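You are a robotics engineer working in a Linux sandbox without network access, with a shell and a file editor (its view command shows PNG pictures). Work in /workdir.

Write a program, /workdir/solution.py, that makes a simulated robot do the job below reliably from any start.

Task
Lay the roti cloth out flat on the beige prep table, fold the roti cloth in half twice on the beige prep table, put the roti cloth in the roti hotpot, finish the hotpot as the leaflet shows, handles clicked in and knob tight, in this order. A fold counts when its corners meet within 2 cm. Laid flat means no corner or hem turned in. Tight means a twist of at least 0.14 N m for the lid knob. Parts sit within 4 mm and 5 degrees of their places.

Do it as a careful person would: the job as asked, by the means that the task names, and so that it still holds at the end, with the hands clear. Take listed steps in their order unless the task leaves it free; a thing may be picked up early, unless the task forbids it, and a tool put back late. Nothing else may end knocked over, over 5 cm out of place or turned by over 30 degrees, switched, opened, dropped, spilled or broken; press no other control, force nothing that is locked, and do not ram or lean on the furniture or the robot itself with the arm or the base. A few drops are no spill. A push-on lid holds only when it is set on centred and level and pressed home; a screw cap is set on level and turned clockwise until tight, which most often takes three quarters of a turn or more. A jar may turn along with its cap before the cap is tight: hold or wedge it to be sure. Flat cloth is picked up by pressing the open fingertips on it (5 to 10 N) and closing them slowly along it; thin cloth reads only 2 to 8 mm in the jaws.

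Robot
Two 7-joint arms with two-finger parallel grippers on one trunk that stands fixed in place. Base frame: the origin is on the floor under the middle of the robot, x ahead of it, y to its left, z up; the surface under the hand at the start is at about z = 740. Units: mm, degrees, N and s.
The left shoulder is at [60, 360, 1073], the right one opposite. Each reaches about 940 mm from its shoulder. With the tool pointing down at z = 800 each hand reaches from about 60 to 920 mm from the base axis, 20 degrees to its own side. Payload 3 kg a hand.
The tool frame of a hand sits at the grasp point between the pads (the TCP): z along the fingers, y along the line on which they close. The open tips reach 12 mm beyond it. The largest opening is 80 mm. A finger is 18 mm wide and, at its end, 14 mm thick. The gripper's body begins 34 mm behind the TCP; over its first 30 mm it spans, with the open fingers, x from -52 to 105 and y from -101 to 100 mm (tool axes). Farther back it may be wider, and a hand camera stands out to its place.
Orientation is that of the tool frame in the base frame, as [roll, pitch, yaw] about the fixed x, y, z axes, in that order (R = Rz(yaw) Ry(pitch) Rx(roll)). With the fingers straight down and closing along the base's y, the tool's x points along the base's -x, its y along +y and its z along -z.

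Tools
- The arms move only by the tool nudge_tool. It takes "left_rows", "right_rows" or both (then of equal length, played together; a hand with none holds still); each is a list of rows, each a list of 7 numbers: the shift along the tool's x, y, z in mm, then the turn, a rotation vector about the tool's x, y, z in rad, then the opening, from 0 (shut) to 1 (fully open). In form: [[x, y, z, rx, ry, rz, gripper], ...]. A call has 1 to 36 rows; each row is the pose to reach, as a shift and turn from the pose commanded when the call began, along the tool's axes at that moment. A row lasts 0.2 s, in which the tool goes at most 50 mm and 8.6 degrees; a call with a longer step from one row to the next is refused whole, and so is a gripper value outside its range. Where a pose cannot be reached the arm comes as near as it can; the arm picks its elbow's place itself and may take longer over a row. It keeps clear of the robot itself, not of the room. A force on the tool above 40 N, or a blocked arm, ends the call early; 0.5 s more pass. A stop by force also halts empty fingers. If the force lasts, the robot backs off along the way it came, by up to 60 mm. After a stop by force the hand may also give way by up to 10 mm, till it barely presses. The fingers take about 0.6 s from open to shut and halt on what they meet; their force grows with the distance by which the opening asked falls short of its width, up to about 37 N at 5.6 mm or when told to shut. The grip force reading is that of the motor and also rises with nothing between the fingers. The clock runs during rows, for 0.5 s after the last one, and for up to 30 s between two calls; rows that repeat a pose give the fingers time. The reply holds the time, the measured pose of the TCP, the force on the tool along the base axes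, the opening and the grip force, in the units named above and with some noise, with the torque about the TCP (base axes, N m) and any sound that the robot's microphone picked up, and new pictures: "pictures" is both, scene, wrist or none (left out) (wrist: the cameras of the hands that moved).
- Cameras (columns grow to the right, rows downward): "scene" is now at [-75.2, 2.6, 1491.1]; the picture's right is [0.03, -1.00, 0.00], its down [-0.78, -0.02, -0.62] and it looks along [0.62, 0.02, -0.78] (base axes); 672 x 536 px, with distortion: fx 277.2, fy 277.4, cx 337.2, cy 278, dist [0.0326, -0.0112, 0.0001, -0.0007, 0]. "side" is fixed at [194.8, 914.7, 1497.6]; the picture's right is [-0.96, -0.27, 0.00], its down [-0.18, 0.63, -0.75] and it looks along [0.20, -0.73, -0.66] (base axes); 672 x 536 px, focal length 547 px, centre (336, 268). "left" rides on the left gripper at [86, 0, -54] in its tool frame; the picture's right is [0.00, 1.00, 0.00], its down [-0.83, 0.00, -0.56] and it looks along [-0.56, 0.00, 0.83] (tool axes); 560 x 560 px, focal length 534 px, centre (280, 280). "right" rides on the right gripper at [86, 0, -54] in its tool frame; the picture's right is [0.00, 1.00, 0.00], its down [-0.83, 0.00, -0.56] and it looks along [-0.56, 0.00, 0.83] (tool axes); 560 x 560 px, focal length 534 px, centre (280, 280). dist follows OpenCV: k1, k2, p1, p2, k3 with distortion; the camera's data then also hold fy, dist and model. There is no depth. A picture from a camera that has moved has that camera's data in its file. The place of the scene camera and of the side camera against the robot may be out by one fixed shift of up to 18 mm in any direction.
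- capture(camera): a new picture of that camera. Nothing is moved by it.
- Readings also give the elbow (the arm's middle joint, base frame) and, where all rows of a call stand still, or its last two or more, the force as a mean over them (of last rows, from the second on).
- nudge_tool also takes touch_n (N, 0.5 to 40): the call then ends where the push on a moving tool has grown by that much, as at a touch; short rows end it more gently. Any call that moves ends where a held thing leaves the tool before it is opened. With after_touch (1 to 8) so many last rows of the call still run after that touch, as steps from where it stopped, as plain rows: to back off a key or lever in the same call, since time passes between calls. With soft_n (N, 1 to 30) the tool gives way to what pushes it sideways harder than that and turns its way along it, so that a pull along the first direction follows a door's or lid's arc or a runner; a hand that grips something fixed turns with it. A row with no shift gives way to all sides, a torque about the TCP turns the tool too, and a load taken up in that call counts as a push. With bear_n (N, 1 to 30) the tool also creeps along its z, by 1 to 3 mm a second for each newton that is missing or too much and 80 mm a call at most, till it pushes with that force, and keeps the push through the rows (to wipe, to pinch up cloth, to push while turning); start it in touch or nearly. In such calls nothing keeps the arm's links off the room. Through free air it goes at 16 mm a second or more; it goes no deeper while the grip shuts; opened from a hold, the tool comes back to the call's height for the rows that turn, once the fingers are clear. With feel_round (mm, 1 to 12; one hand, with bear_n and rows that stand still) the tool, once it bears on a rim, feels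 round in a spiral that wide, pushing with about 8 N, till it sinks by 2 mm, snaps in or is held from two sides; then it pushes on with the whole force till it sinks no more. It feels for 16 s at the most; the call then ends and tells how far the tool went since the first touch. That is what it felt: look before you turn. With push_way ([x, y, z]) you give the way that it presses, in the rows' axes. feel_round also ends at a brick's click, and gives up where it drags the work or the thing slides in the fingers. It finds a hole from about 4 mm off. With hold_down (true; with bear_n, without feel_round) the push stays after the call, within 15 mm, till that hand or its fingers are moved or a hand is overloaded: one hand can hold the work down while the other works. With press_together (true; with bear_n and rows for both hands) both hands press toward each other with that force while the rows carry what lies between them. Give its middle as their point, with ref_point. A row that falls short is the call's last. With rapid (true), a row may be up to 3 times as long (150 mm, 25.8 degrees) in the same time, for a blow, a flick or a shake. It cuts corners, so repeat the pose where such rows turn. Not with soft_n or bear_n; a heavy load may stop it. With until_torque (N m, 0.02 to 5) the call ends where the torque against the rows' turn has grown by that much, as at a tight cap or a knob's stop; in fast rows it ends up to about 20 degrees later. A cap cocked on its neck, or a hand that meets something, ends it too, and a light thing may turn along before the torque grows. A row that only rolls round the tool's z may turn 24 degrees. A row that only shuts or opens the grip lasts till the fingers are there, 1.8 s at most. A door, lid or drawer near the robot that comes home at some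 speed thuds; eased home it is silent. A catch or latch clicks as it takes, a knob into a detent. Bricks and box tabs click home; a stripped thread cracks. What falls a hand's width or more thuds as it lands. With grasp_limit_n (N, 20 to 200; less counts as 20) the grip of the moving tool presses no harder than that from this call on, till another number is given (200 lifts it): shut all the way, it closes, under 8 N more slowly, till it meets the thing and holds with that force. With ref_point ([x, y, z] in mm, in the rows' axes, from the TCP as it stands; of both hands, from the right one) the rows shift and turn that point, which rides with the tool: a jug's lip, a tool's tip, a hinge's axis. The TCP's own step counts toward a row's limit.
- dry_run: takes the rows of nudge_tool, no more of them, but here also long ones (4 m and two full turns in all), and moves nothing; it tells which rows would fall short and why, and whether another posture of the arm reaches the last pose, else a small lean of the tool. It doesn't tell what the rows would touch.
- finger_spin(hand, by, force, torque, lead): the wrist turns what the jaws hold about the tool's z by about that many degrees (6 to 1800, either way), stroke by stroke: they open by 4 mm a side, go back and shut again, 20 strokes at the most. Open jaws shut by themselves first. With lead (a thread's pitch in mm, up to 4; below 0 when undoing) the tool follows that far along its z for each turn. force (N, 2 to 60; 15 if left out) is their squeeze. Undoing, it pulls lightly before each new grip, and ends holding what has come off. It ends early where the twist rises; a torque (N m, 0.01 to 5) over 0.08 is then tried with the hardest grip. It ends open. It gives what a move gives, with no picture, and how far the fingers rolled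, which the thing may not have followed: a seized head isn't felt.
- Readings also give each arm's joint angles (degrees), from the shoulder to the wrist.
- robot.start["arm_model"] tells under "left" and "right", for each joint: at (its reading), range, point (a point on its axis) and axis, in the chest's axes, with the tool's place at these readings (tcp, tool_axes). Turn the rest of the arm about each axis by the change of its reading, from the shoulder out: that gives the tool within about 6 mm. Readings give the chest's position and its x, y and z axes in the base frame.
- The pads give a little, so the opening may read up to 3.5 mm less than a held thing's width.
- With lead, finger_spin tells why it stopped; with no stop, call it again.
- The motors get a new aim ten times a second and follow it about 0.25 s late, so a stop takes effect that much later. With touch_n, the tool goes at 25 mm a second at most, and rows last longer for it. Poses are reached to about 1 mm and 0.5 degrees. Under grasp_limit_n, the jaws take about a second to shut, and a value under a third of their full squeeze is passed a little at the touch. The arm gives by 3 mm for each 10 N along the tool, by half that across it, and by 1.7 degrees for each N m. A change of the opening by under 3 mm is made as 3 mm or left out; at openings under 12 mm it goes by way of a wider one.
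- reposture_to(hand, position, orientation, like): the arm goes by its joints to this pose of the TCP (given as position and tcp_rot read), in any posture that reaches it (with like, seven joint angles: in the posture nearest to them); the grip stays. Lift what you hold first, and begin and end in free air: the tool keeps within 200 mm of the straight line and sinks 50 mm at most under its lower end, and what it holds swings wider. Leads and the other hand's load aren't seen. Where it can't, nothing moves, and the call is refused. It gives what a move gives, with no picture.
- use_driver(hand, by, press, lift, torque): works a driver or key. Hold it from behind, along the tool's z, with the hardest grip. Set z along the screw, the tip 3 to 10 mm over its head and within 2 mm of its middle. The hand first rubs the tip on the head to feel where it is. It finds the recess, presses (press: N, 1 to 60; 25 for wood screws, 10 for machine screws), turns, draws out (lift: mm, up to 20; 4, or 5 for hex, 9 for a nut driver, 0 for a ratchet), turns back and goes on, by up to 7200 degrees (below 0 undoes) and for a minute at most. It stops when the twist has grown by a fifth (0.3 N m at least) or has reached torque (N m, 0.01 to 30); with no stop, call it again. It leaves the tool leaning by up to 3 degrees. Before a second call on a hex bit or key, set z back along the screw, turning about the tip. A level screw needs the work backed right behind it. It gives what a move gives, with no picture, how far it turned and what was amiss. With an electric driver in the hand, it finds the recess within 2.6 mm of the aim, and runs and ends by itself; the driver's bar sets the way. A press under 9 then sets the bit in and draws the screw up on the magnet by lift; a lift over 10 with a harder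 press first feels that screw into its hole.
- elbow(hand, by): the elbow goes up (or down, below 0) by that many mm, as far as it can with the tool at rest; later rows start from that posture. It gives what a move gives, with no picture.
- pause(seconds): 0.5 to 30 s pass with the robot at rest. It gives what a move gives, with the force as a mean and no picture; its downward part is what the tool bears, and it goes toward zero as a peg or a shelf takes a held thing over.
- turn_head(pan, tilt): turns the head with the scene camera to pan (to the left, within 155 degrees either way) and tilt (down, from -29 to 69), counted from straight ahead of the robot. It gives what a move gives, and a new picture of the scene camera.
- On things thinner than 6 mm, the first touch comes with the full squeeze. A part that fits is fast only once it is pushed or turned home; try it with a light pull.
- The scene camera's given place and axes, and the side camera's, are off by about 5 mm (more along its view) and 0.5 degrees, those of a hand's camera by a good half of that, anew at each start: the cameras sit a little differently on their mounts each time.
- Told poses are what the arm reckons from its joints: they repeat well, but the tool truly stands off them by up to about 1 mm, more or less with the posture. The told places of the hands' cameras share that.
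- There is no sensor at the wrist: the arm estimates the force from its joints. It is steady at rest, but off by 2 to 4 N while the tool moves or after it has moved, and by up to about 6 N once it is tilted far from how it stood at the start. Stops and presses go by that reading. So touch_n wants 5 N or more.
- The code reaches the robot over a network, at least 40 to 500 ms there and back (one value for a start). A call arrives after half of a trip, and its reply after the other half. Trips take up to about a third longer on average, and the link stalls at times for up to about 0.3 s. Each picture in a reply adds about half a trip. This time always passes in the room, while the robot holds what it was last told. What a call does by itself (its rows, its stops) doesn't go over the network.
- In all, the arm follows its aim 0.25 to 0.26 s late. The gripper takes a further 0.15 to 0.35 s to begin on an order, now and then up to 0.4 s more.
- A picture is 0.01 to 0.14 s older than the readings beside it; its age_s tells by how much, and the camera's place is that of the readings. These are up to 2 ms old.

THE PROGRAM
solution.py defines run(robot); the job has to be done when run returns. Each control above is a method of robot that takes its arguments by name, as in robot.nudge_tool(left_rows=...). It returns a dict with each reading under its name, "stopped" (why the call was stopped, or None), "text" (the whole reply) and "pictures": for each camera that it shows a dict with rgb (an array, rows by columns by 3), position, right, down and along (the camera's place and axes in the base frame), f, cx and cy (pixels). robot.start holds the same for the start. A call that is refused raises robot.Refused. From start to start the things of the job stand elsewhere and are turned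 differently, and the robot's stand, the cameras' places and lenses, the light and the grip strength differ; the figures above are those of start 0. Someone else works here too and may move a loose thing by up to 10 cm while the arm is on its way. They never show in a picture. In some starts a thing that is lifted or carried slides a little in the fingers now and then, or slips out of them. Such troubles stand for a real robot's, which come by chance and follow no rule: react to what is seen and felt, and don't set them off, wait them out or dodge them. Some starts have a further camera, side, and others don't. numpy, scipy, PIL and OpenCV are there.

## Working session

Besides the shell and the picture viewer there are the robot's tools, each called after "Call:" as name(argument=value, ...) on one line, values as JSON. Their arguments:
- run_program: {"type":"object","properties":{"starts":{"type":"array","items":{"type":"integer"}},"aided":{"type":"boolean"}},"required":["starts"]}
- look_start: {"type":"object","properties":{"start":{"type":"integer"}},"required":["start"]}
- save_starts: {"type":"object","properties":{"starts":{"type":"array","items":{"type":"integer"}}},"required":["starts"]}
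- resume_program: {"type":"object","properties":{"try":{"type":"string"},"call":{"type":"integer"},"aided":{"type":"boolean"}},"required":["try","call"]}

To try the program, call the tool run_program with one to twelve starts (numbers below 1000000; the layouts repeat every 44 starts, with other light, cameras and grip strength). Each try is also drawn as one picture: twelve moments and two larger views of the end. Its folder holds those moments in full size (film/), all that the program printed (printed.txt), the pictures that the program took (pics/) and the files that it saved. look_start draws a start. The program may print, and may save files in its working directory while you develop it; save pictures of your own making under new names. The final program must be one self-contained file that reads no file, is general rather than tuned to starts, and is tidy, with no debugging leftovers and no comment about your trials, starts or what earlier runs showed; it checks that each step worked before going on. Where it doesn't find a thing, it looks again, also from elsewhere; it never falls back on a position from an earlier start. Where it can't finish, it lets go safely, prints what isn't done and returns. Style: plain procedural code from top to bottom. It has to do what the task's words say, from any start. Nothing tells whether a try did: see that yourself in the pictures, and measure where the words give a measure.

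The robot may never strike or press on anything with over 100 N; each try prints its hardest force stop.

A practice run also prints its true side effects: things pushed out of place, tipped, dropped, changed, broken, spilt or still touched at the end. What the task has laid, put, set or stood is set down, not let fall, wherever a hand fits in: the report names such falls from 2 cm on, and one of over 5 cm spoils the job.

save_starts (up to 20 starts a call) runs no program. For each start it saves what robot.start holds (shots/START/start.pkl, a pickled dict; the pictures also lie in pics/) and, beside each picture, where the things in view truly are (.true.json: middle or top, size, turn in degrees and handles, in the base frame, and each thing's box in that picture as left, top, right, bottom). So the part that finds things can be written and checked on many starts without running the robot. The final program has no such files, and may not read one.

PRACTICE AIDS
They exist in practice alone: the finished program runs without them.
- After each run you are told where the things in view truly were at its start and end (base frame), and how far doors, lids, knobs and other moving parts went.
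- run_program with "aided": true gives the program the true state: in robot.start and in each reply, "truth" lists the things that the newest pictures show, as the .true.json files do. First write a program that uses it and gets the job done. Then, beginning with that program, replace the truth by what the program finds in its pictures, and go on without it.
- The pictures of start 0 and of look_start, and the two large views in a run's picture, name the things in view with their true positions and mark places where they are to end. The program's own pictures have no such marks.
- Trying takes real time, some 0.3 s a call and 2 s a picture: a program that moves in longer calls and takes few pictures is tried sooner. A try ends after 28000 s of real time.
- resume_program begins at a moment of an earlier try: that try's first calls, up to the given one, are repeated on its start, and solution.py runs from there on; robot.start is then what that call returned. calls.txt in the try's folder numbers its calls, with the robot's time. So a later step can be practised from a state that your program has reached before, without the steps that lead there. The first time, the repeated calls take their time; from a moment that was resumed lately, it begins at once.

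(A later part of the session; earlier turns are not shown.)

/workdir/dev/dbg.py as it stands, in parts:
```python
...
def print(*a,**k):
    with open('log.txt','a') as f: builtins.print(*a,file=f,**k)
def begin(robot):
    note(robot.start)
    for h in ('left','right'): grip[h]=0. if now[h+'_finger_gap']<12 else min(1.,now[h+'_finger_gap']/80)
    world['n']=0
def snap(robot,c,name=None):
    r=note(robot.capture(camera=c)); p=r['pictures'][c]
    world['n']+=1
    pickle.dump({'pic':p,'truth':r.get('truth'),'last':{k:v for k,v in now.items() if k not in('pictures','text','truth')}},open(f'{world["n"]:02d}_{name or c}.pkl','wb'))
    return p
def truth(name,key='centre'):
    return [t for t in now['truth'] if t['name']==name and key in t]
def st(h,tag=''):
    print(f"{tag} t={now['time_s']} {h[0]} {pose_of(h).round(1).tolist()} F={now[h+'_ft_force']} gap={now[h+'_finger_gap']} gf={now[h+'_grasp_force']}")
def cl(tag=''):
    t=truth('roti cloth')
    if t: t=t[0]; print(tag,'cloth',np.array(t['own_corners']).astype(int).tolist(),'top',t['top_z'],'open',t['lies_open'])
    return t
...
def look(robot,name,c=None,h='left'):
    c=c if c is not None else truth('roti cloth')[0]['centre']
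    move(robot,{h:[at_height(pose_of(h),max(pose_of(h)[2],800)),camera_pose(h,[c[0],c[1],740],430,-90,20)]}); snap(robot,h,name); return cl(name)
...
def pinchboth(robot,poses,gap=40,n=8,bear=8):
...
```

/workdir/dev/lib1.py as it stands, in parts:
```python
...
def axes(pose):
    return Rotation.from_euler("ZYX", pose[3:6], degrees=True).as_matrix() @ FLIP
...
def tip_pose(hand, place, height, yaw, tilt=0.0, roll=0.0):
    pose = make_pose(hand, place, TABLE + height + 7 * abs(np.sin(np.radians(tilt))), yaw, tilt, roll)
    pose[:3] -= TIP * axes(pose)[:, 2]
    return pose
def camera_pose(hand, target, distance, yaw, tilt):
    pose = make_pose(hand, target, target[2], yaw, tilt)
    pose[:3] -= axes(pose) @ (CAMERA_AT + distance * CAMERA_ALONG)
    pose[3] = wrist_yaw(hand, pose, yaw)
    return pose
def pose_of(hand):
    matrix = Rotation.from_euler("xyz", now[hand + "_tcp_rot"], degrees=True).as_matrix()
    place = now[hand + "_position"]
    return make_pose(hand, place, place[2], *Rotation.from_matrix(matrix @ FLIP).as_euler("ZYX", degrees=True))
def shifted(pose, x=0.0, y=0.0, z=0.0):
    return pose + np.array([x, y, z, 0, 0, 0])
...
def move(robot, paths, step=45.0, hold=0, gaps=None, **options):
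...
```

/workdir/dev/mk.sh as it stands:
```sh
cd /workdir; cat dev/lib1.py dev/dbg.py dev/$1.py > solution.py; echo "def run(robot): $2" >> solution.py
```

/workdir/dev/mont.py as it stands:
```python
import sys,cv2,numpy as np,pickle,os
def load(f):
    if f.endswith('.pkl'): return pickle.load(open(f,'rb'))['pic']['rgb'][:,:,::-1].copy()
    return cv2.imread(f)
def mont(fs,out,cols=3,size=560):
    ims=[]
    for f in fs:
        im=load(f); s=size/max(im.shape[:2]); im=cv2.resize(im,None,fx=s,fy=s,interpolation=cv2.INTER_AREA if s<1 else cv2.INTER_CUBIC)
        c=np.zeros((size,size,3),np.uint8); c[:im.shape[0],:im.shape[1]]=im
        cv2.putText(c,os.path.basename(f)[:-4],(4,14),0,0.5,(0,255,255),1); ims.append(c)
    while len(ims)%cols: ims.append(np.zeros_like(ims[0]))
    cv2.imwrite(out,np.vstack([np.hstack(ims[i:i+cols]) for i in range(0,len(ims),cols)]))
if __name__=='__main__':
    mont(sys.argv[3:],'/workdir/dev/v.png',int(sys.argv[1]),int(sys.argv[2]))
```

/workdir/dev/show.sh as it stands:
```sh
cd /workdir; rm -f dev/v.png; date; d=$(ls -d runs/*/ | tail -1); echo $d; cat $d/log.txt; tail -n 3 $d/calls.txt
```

```bash
cd /workdir; . dev/show.sh; cat > dev/e28.py <<'E'
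def run(robot):
    begin(robot); h='left'
    pinchboth(robot,{h:tip_pose(h,[408,482],4,-90,0)},gap=36,n=7,bear=8)
    snap(robot,h,'pinched'); cl()
    move(robot,{'right':[camera_pose('right',[480,430,800],330,70,-15)]})
    for H,x,y in ((60,420,470),(110,440,450),(160,455,425)):
        move(robot,{h:[tip_pose(h,[x,y],H,-90,0)]},step=20,hold=2); st(h); snap(robot,'side',f'up{H}'); snap(robot,'right',f'up{H}'); cl()
E
cat dev/lib1.py dev/dbg.py dev/e28.py > solution.py
```

```text
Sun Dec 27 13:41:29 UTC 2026
runs/047_start7/
pinched 3.9s t=291.8 l [413.9, 365.5, 753.7, -180.0, 0.2, 0.1] F=[-0.8, -1.0, 6.6] gap=0.0 gf=29.7
 cloth [[503, 223, 741], [506, 223, 743], [528, 493, 741], [524, 492, 741]] top 766.0 open 0.46
 t=295.5 l [422.0, 365.1, 952.5, -179.7, -40.4, -0.2] F=[1.3, 0.5, 1.5] gap=0.0 gf=29.5
hang [[-4, -1, -2], [0, 0, 0], [18, 273, -2], [14, 272, -2]] max 275 top 754.0
 t=300.2 l [423.1, 555.5, 763.6, -179.7, -39.8, -0.2] F=[1.1, -1.2, 1.5] gap=0.0 gf=29.5
down [[-4, -1, -2], [0, 0, 0], [18, 273, -2], [14, 272, -2]] max 275 top 754.0
laid cloth [[511, 219, 741], [515, 220, 743], [533, 493, 741], [529, 492, 741]] top 754.0 open 0.5
laid [[-4, -1, -2], [0, 0, 0], [18, 273, -2], [14, 272, -2]] max 275 top 754.0
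122 303.1 s nudge_tool
123 307.2 s nudge_tool
124 307.4 s capture
```

Call:
resume_program(try="runs/041_start7", call=111, aided=true)

```text
start 7: the program ran to its end; ended at 299 s after 14 calls; force stops 0; side effects: roti cloth is still touched; picture: runs/048_start7/film.png
truly, at the start (base frame, mm): roti cloth middle [613.0, 219.0, 751.0], its own corners [[511.0, 190.0, 741.0], [590.0, 274.0, 741.0], [706.0, 339.0, 741.0], [706.0, 157.0, 741.0]], 36% lying open; beige prep table top [745.0, -80.0, 740.0], turned -90.0 degrees; roti hotpot top [547.0, -14.0, 752.0], turned -6.0 degrees; roti hotpot middle [547.0, -14.0, 775.0], turned -6.0 degrees; hotpot lid middle [605.0, -573.0, 758.0], turned 43.0 degrees; lid knob middle [469.0, -280.0, 758.0], turned -89.0 degrees; hotpot handle middle [517.0, -279.0, 778.0], turned -89.0 degrees; hotpot handle middle [581.0, -278.0, 778.0], turned -89.0 degrees; handle tray middle [529.0, -279.0, 750.0], turned -89.0 degrees; hotpot leaflet middle [853.0, 91.0, 873.0], turned -98.0 degrees
truly, at the end (base frame, mm): roti cloth middle [467.0, 365.0, 742.0], its own corners [[531.0, 233.0, 741.0], [537.0, 234.0, 743.0], [521.0, 510.0, 741.0], [518.0, 505.0, 741.0]], 49% lying open; beige prep table top [745.0, -80.0, 740.0], turned -90.0 degrees; roti hotpot top [547.0, -19.0, 752.0], turned -7.0 degrees; roti hotpot middle [547.0, -19.0, 775.0], turned -7.0 degrees; hotpot lid middle [605.0, -573.0, 758.0], turned 43.0 degrees; lid knob middle [469.0, -280.0, 758.0], turned -89.0 degrees; hotpot handle middle [517.0, -279.0, 778.0], turned -89.0 degrees; hotpot handle middle [581.0, -278.0, 778.0], turned -89.0 degrees
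```

```bash
cd /workdir; . dev/show.sh; python3 dev/mont.py 4 400 runs/04[78]_start7/*.pkl
```

```text
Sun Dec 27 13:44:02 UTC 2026
runs/048_start7/
pinched 4.2s t=291.8 l [407.8, 481.4, 754.1, -89.8, 0.2, 0.0] F=[-0.2, -0.8, 7.6] gap=2.0 gf=38.2
 cloth [[531, 233, 741], [537, 234, 743], [521, 510, 741], [518, 505, 741]] top 758.0 open 0.49
right off by 12.6 [427.3, 274.0, 985.6, 70.5, -14.4, -0.1] [427.8, 286.6, 985.9, 70.0, -15.0, 0.0] ['right hand out of reach, approached as far as the arm can: row 12 (row 12: the arm would meet the other arm; short by 12.0 mm and 1.0 degrees)']
left off by 60.0 [407.9, 481.3, 754.3, -89.8, 0.2, -0.1] [420.0, 470.0, 812.0, -90.0, 0.0, 0.0] ['left hand out of reach, approached as far as the arm can: row 1 (row 1: the arm would meet the other arm; short by 14.0 mm and 0.0 degrees)']
 t=295.9 l [407.9, 481.3, 754.3, -89.8, 0.2, -0.1] F=[-0.2, -0.3, 4.1] gap=2.0 gf=38.4
 cloth [[531, 233, 741], [537, 234, 743], [521, 510, 741], [518, 505, 741]] top 758.0 open 0.49
left off by 116.6 [407.9, 481.3, 754.4, -89.8, 0.2, -0.1] [440.0, 450.0, 862.0, -90.0, 0.0, 0.0] ['left hand out of reach, approached as far as the arm can: row 1 (row 1: the arm would meet the other arm; short by 19.0 mm and 0.0 degrees)']
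 t=297.3 l [407.9, 481.3, 754.4, -89.8, 0.2, -0.1] F=[-0.2, -0.3, 3.7] gap=2.0 gf=38.6
 cloth [[531, 233, 741], [537, 234, 743], [521, 510, 741], [518, 505, 741]] top 758.0 open 0.49
left off by 173.9 [407.9, 481.3, 754.4, -89.8, 0.2, -0.1] [455.0, 425.0, 912.0, -90.0, 0.0, 0.0] ['left hand out of reach, approached as far as the arm can: row 1 (row 1: the arm would meet the other arm; short by 19.0 mm and 0.0 degrees)']
 t=298.6 l [407.9, 481.3, 754.4, -89.8, 0.2, -0.1] F=[-0.1, -0.3, 3.7] gap=2.0 gf=37.9
 cloth [[531, 233, 741], [537, 234, 743], [521, 510, 741], [518, 505, 741]] top 758.0 open 0.49
123 298.6 s nudge_tool
124 298.7 s capture
125 299.0 s capture
```

View /workdir/dev/v.png

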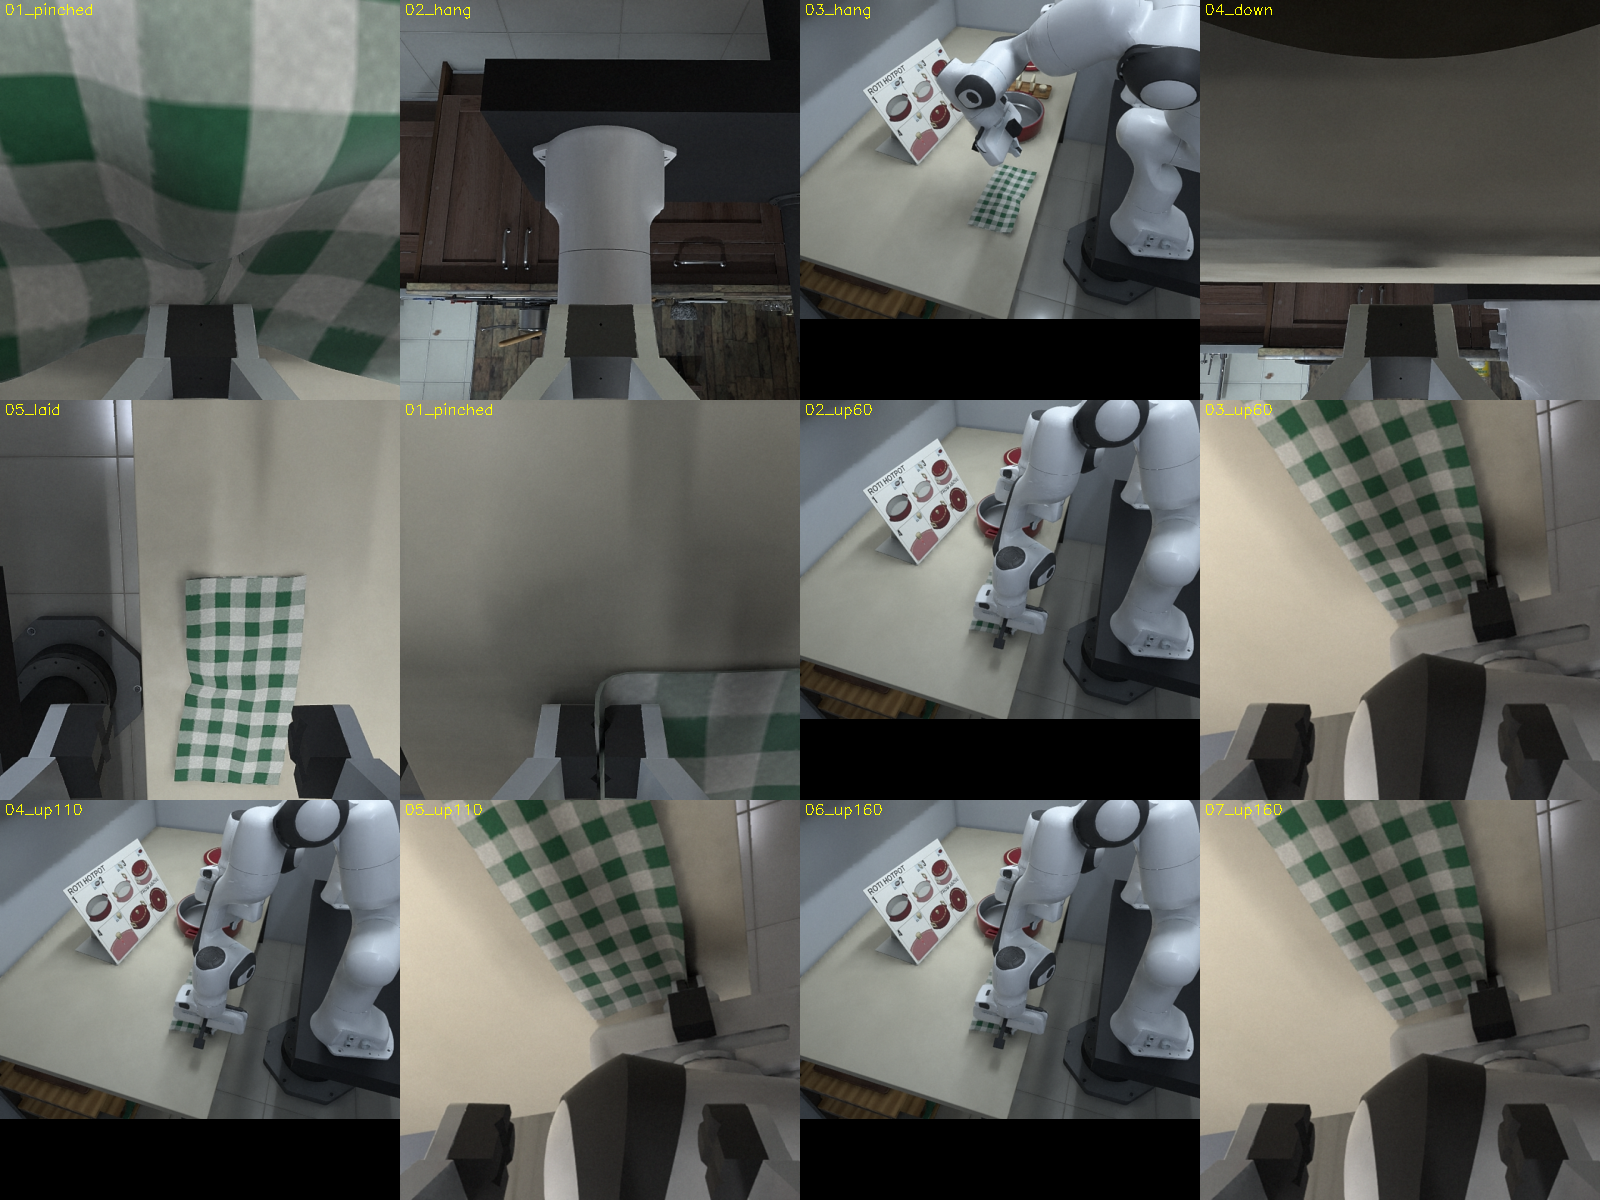

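```bash
cd /workdir; cat > dev/e29.py <<'E'
def trial(robot,x,gap,roll,bear=8,n=7,out=2):
    begin(robot); h='left'
    y=502+out-gap/2
    p=tip_pose(h,[x,y],5,-180,0,roll); print(axes(p).round(2))
    pinchboth(robot,{h:p},gap=gap,n=n,bear=bear)
    snap(robot,h,'pinched'); cl()
    move(robot,{h:[tip_pose(h,[x,y-30],80,-180,0,0)]},step=20,hold=2); st(h); snap(robot,h,'up'); cl()
    move(robot,{h:[tip_pose(h,[x,y-120],120,-180,0,0),tip_pose(h,[x,y-200],80,-180,0,-15),tip_pose(h,[x,240],22,-180,0,-25)]},step=20,hold=2); st(h); snap(robot,h,'over'); cl()
    p=pose_of(h)
    move(robot,{h:[p]},gaps={h:20},hold=2)
    move(robot,{h:[shifted(p,y=-30,z=25),shifted(p,y=-30,z=70)]},step=15)
    look(robot,'laid',[470,300])
E
sh dev/mk.sh e29 "trial(robot,500,44,3)"
```

```text
(no output)
```

Call:
resume_program(try="runs/041_start7", call=111, aided=true)

```text
start 7: the program ran to its end; ended at 307 s after 12 calls; force stops 0; side effects: none; picture: runs/049_start7/film.png
truly, at the start (base frame, mm): roti cloth middle [613.0, 219.0, 751.0], its own corners [[511.0, 190.0, 741.0], [590.0, 274.0, 741.0], [706.0, 339.0, 741.0], [706.0, 157.0, 741.0]], 36% lying open; beige prep table top [745.0, -80.0, 740.0], turned -90.0 degrees; roti hotpot top [547.0, -14.0, 752.0], turned -6.0 degrees; roti hotpot middle [547.0, -14.0, 775.0], turned -6.0 degrees; hotpot lid middle [605.0, -573.0, 758.0], turned 43.0 degrees; lid knob middle [469.0, -280.0, 758.0], turned -89.0 degrees; hotpot handle middle [517.0, -279.0, 778.0], turned -89.0 degrees; hotpot handle middle [581.0, -278.0, 778.0], turned -89.0 degrees; handle tray middle [529.0, -279.0, 750.0], turned -89.0 degrees; hotpot leaflet middle [853.0, 91.0, 873.0], turned -98.0 degrees
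truly, at the end (base frame, mm): roti cloth middle [472.0, 356.0, 742.0], its own corners [[531.0, 224.0, 741.0], [536.0, 224.0, 743.0], [537.0, 494.0, 741.0], [533.0, 491.0, 741.0]], 50% lying open; beige prep table top [745.0, -80.0, 740.0], turned -90.0 degrees; roti hotpot top [550.0, -37.0, 752.0], turned -6.0 degrees; roti hotpot middle [550.0, -37.0, 775.0], turned -6.0 degrees; hotpot lid middle [605.0, -573.0, 758.0], turned 43.0 degrees; lid knob middle [469.0, -280.0, 758.0], turned -89.0 degrees; hotpot handle middle [517.0, -279.0, 778.0], turned -89.0 degrees; hotpot handle middle [581.0, -278.0, 778.0], turned -89.0 degrees; handle tray middle [529.0, -279.0, 750.0], turned -89.0 degrees
```

```bash
cd /workdir; . dev/show.sh; python3 dev/mont.py 4 400 $d/*.pkl
```

```text
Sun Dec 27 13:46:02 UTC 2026
runs/049_start7/
[[ 1.    0.    0.  ]
 [ 0.   -1.   -0.05]
 [-0.    0.05 -1.  ]]
pinched 4.1s t=292.0 l [499.4, 482.5, 753.7, -179.8, 0.2, 2.9] F=[-0.7, -0.7, 8.3] gap=0.0 gf=21.7
 cloth [[531, 224, 741], [536, 224, 743], [540, 486, 741], [532, 486, 740]] top 755.0 open 0.49
 t=294.4 l [500.2, 452.4, 830.9, -180.1, -0.3, 0.1] F=[0.5, -0.2, 0.9] gap=0.0 gf=21.4
 cloth [[531, 224, 741], [536, 224, 743], [537, 494, 741], [533, 491, 741]] top 755.0 open 0.5
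 t=298.7 l [499.6, 234.8, 772.1, -179.9, 0.3, -25.0] F=[-1.1, 1.6, 0.1] gap=0.0 gf=21.1
 cloth [[531, 224, 741], [536, 224, 743], [537, 494, 741], [533, 491, 741]] top 755.0 open 0.5
laid cloth [[531, 224, 741], [536, 224, 743], [537, 494, 741], [533, 491, 741]] top 755.0 open 0.5
121 302.9 s nudge_tool
122 306.6 s nudge_tool
123 306.7 s capture
```

View /workdir/dev/v.png

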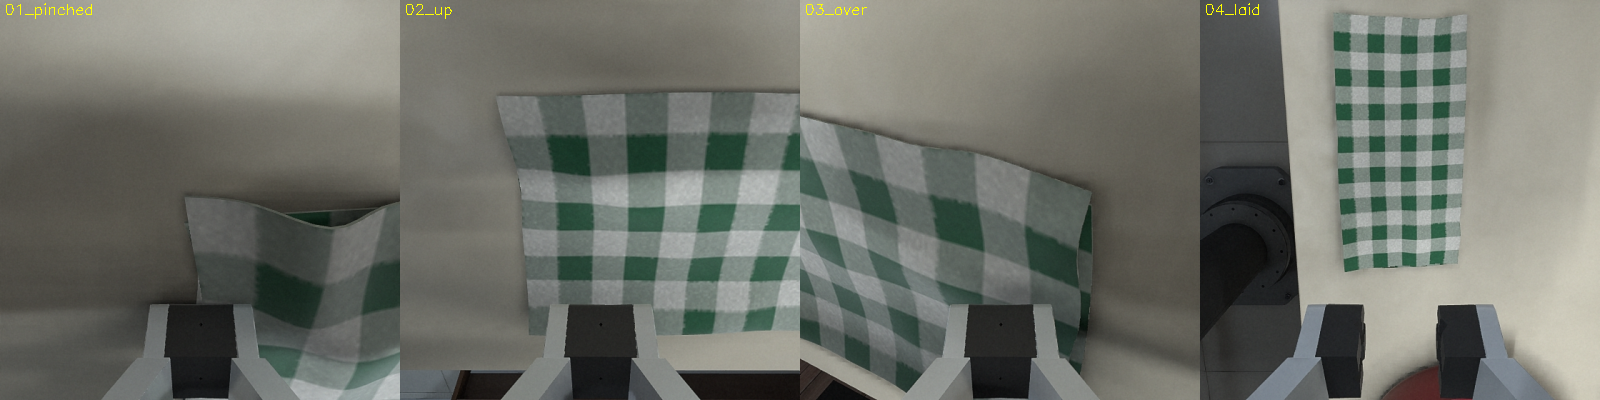

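```bash
cd /workdir; cat > dev/e30.py <<'E'
def spread(tag):
    K=np.array(truth('roti cloth')[0]['own_corners']); print(tag,K[1].tolist(),(K-K[1]).astype(int).tolist(),'max',round(max(np.linalg.norm(a-b) for a in K for b in K)),'top',truth('roti cloth')[0]['top_z'])
def trial(robot,roll=30,H=210,L=190,ym=365,xm=408):
    begin(robot); h='left'; yaw=-90
    pinchboth(robot,{h:tip_pose(h,[xm,ym],4,yaw,0)},gap=36,n=7,bear=8)
    snap(robot,h,'pinched'); cl()
    P=lambda y,hh,r=roll,x=xm+40: tip_pose(h,[x,y],hh,yaw,0,r)
    move(robot,{h:[P(ym,60,roll,xm),P(ym,110,roll,xm+20)]},step=20,hold=2); snap(robot,'side','half'); spread('half')
    move(robot,{h:[P(ym,H)]},step=20,hold=2); st(h); snap(robot,h,'hang'); snap(robot,'side','hang'); spread('hang')
    move(robot,{h:[P(ym,H-60),P(ym+50,H-90),P(ym+L-40,35),P(ym+L,20)]},step=20); st(h); snap(robot,h,'down'); spread('down')
    p=P(ym+L,18)
    move(robot,{h:[p]},gaps={h:24},hold=2)
    move(robot,{h:[shifted(p,x=-25,z=25),shifted(p,x=-25,z=70)]},step=15)
    look(robot,'laid',[xm+70,ym+100]); spread('laid')
E
sh dev/mk.sh e30 "trial(robot)"
```

```text
(no output)
```

Call:
resume_program(try="runs/041_start7", call=111, aided=true)

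```text
start 7: the program ran to its end; ended at 309 s after 15 calls; force stops 0; side effects: none; picture: runs/050_start7/film.png
truly, at the start (base frame, mm): roti cloth middle [613.0, 219.0, 751.0], its own corners [[511.0, 190.0, 741.0], [590.0, 274.0, 741.0], [706.0, 339.0, 741.0], [706.0, 157.0, 741.0]], 36% lying open; beige prep table top [745.0, -80.0, 740.0], turned -90.0 degrees; roti hotpot top [547.0, -14.0, 752.0], turned -6.0 degrees; roti hotpot middle [547.0, -14.0, 775.0], turned -6.0 degrees; hotpot lid middle [605.0, -573.0, 758.0], turned 43.0 degrees; lid knob middle [469.0, -280.0, 758.0], turned -89.0 degrees; hotpot handle middle [517.0, -279.0, 778.0], turned -89.0 degrees; hotpot handle middle [581.0, -278.0, 778.0], turned -89.0 degrees; handle tray middle [529.0, -279.0, 750.0], turned -89.0 degrees; hotpot leaflet middle [853.0, 91.0, 873.0], turned -98.0 degrees
truly, at the end (base frame, mm): roti cloth middle [454.0, 483.0, 747.0], its own corners [[469.0, 383.0, 741.0], [509.0, 399.0, 745.0], [465.0, 433.0, 741.0], [433.0, 405.0, 741.0]], 31% lying open; beige prep table top [745.0, -80.0, 740.0], turned -90.0 degrees; roti hotpot top [547.0, -19.0, 752.0], turned -7.0 degrees; roti hotpot middle [547.0, -19.0, 775.0], turned -7.0 degrees; hotpot lid middle [605.0, -573.0, 758.0], turned 43.0 degrees; lid knob middle [469.0, -280.0, 758.0], turned -89.0 degrees; hotpot handle middle [517.0, -279.0, 778.0], turned -89.0 degrees; hotpot handle middle [581.0, -278.0, 778.0], turned -89.0 degrees; handle tray middle [529.0, -279.0, 750.0], turned -89.0 degrees
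```

```bash
cd /workdir; . dev/show.sh; python3 dev/mont.py 3 450 $d/*.pkl
```

```text
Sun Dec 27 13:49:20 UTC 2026
runs/050_start7/
pinched 4.3s t=291.7 l [407.8, 365.5, 760.2, -90.1, -0.4, -0.1] F=[0.0, -2.1, 8.3] gap=1.7 gf=38.0
 cloth [[524, 230, 741], [529, 231, 743], [530, 501, 741], [526, 498, 741]] top 757.0 open 0.5
half [457.0, 249.0, 743.0] [[-6, 2, -2], [0, 0, 0], [-5, 234, -2], [-8, 230, -2]] max 234 top 854.0
 t=297.9 l [441.5, 365.1, 960.1, -90.1, 0.2, 30.1] F=[-0.8, -2.2, 0.7] gap=1.7 gf=37.8
hang [451.0, 312.0, 781.0] [[-17, 28, -1], [0, 0, 0], [-16, 73, -9], [-23, 54, -4]] max 75 top 955.0
 t=302.4 l [442.5, 553.7, 769.7, -90.1, -0.3, 30.2] F=[2.1, -2.0, 2.7] gap=1.7 gf=38.2
down [509.0, 397.0, 744.0] [[-40, -15, -3], [0, 0, 0], [-44, 35, -3], [-76, 7, -3]] max 76 top 765.0
laid cloth [[469, 383, 741], [509, 399, 745], [465, 433, 741], [433, 405, 741]] top 765.0 open 0.31
laid [509.0, 399.0, 745.0] [[-40, -16, -4], [0, 0, 0], [-44, 34, -4], [-76, 6, -4]] max 76 top 765.0
124 306.2 s nudge_tool
125 308.4 s nudge_tool
126 308.6 s capture
```

View /workdir/dev/v.png

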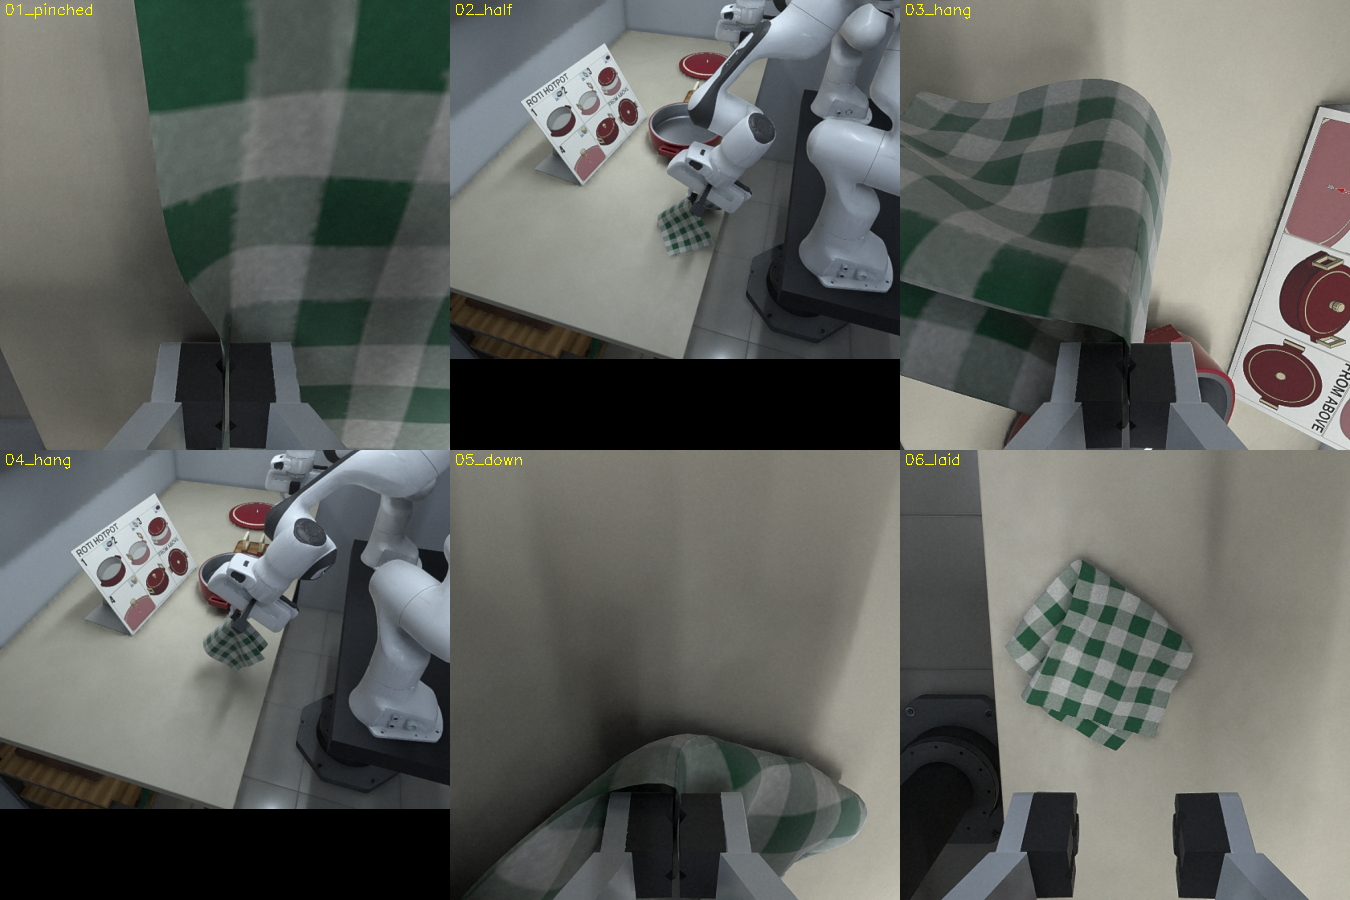

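```bash
cd /workdir; cat > dev/e31.py <<'E'
def run(robot):
    begin(robot); h='left'
    pinchboth(robot,{h:tip_pose(h,[404,248],4,-90,0)},gap=36,n=7,bear=8)
    snap(robot,h,'pinched'); cl()
    move(robot,{h:[tip_pose(h,[415,260],50,-90,-10),tip_pose(h,[470,310],110,-90,-35)]},step=20,hold=2); st(h); cl()
    move(robot,{'right':[tip_pose('right',[500,170],170,90,-30)]}); st('right')
    snap(robot,'side','Q'); snap(robot,'right','Q'); snap(robot,'scene','Q')
    move(robot,{h:[tip_pose(h,[480,320],200,-90,-45)],'right':[tip_pose('right',[480,170],190,90,-40)]},step=20,hold=3); st(h); cl()
    snap(robot,'side','P1'); snap(robot,'right','P1'); snap(robot,'scene','P1')
    move(robot,{h:[tip_pose(h,[480,320],330,-90,-55)],'right':[tip_pose('right',[480,170],320,90,-40)]},step=20,hold=3); st(h); cl()
    snap(robot,'side','P2'); snap(robot,'right','P2'); snap(robot,'scene','P2')
E
cat dev/lib1.py dev/dbg.py dev/e31.py > solution.py
```

```text
(no output)
```

Call:
resume_program(try="runs/041_start7", call=111, aided=true)

```text
start 7: the program ran to its end; ended at 304 s after 17 calls; force stops 0; side effects: roti cloth is still touched; picture: runs/051_start7/film.png
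truly, at the start (base frame, mm): roti cloth middle [613.0, 219.0, 751.0], its own corners [[511.0, 190.0, 741.0], [590.0, 274.0, 741.0], [706.0, 339.0, 741.0], [706.0, 157.0, 741.0]], 36% lying open; beige prep table top [745.0, -80.0, 740.0], turned -90.0 degrees; roti hotpot top [547.0, -14.0, 752.0], turned -6.0 degrees; roti hotpot middle [547.0, -14.0, 775.0], turned -6.0 degrees; hotpot lid middle [605.0, -573.0, 758.0], turned 43.0 degrees; lid knob middle [469.0, -280.0, 758.0], turned -89.0 degrees; hotpot handle middle [517.0, -279.0, 778.0], turned -89.0 degrees; hotpot handle middle [581.0, -278.0, 778.0], turned -89.0 degrees; handle tray middle [529.0, -279.0, 750.0], turned -89.0 degrees; hotpot leaflet middle [853.0, 91.0, 873.0], turned -98.0 degrees
truly, at the end (base frame, mm): roti cloth middle [477.0, 328.0, 944.0], its own corners [[420.0, 264.0, 1006.0], [442.0, 253.0, 998.0], [498.0, 346.0, 794.0], [487.0, 336.0, 798.0]], 12% lying open; beige prep table top [745.0, -80.0, 740.0], turned -90.0 degrees; roti hotpot top [547.0, -19.0, 752.0], turned -7.0 degrees; roti hotpot middle [547.0, -19.0, 775.0], turned -7.0 degrees; hotpot lid middle [605.0, -573.0, 758.0], turned 43.0 degrees; lid knob middle [469.0, -280.0, 758.0], turned -89.0 degrees; hotpot handle middle [517.0, -279.0, 778.0], turned -89.0 degrees; hotpot handle middle [581.0, -278.0, 778.0], turned -89.0 degrees
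```

```bash
cd /workdir; . dev/show.sh; python3 dev/mont.py 3 450 $d/0[2-9]*.pkl $d/10*.pkl
```

```text
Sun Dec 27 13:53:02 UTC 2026
runs/051_start7/
pinched 3.5s t=290.6 l [403.5, 247.8, 754.2, -89.9, -0.1, 0.1] F=[1.4, -0.8, 3.9] gap=2.0 gf=38.2
 cloth [[514, 222, 741], [519, 221, 743], [541, 496, 741], [535, 493, 741]] top 757.0 open 0.5
 t=293.6 l [470.4, 317.2, 862.6, -89.8, -34.7, -0.6] F=[-0.3, 1.5, 1.5] gap=2.0 gf=37.9
 cloth [[497, 232, 765], [505, 231, 769], [541, 496, 741], [535, 493, 741]] top 878.0 open 0.34
 t=296.3 r [500.2, 163.7, 923.2, 89.9, -29.6, -0.0] F=[0.7, -1.4, 0.8] gap=49.6 gf=0.0
 t=299.5 l [479.8, 328.0, 953.0, -90.1, -44.8, 0.1] F=[2.7, -0.1, 1.3] gap=2.0 gf=38.1
 cloth [[437, 255, 862], [456, 248, 860], [542, 436, 741], [535, 435, 741]] top 971.0 open 0.2
 t=303.0 l [480.0, 329.4, 1082.8, -90.0, -55.0, -0.0] F=[4.1, -1.4, 1.4] gap=2.0 gf=37.9
 cloth [[419, 265, 1007], [441, 254, 998], [504, 346, 795], [495, 337, 798]] top 1103.0 open 0.12
126 303.2 s capture
127 303.4 s capture
128 303.6 s capture
```

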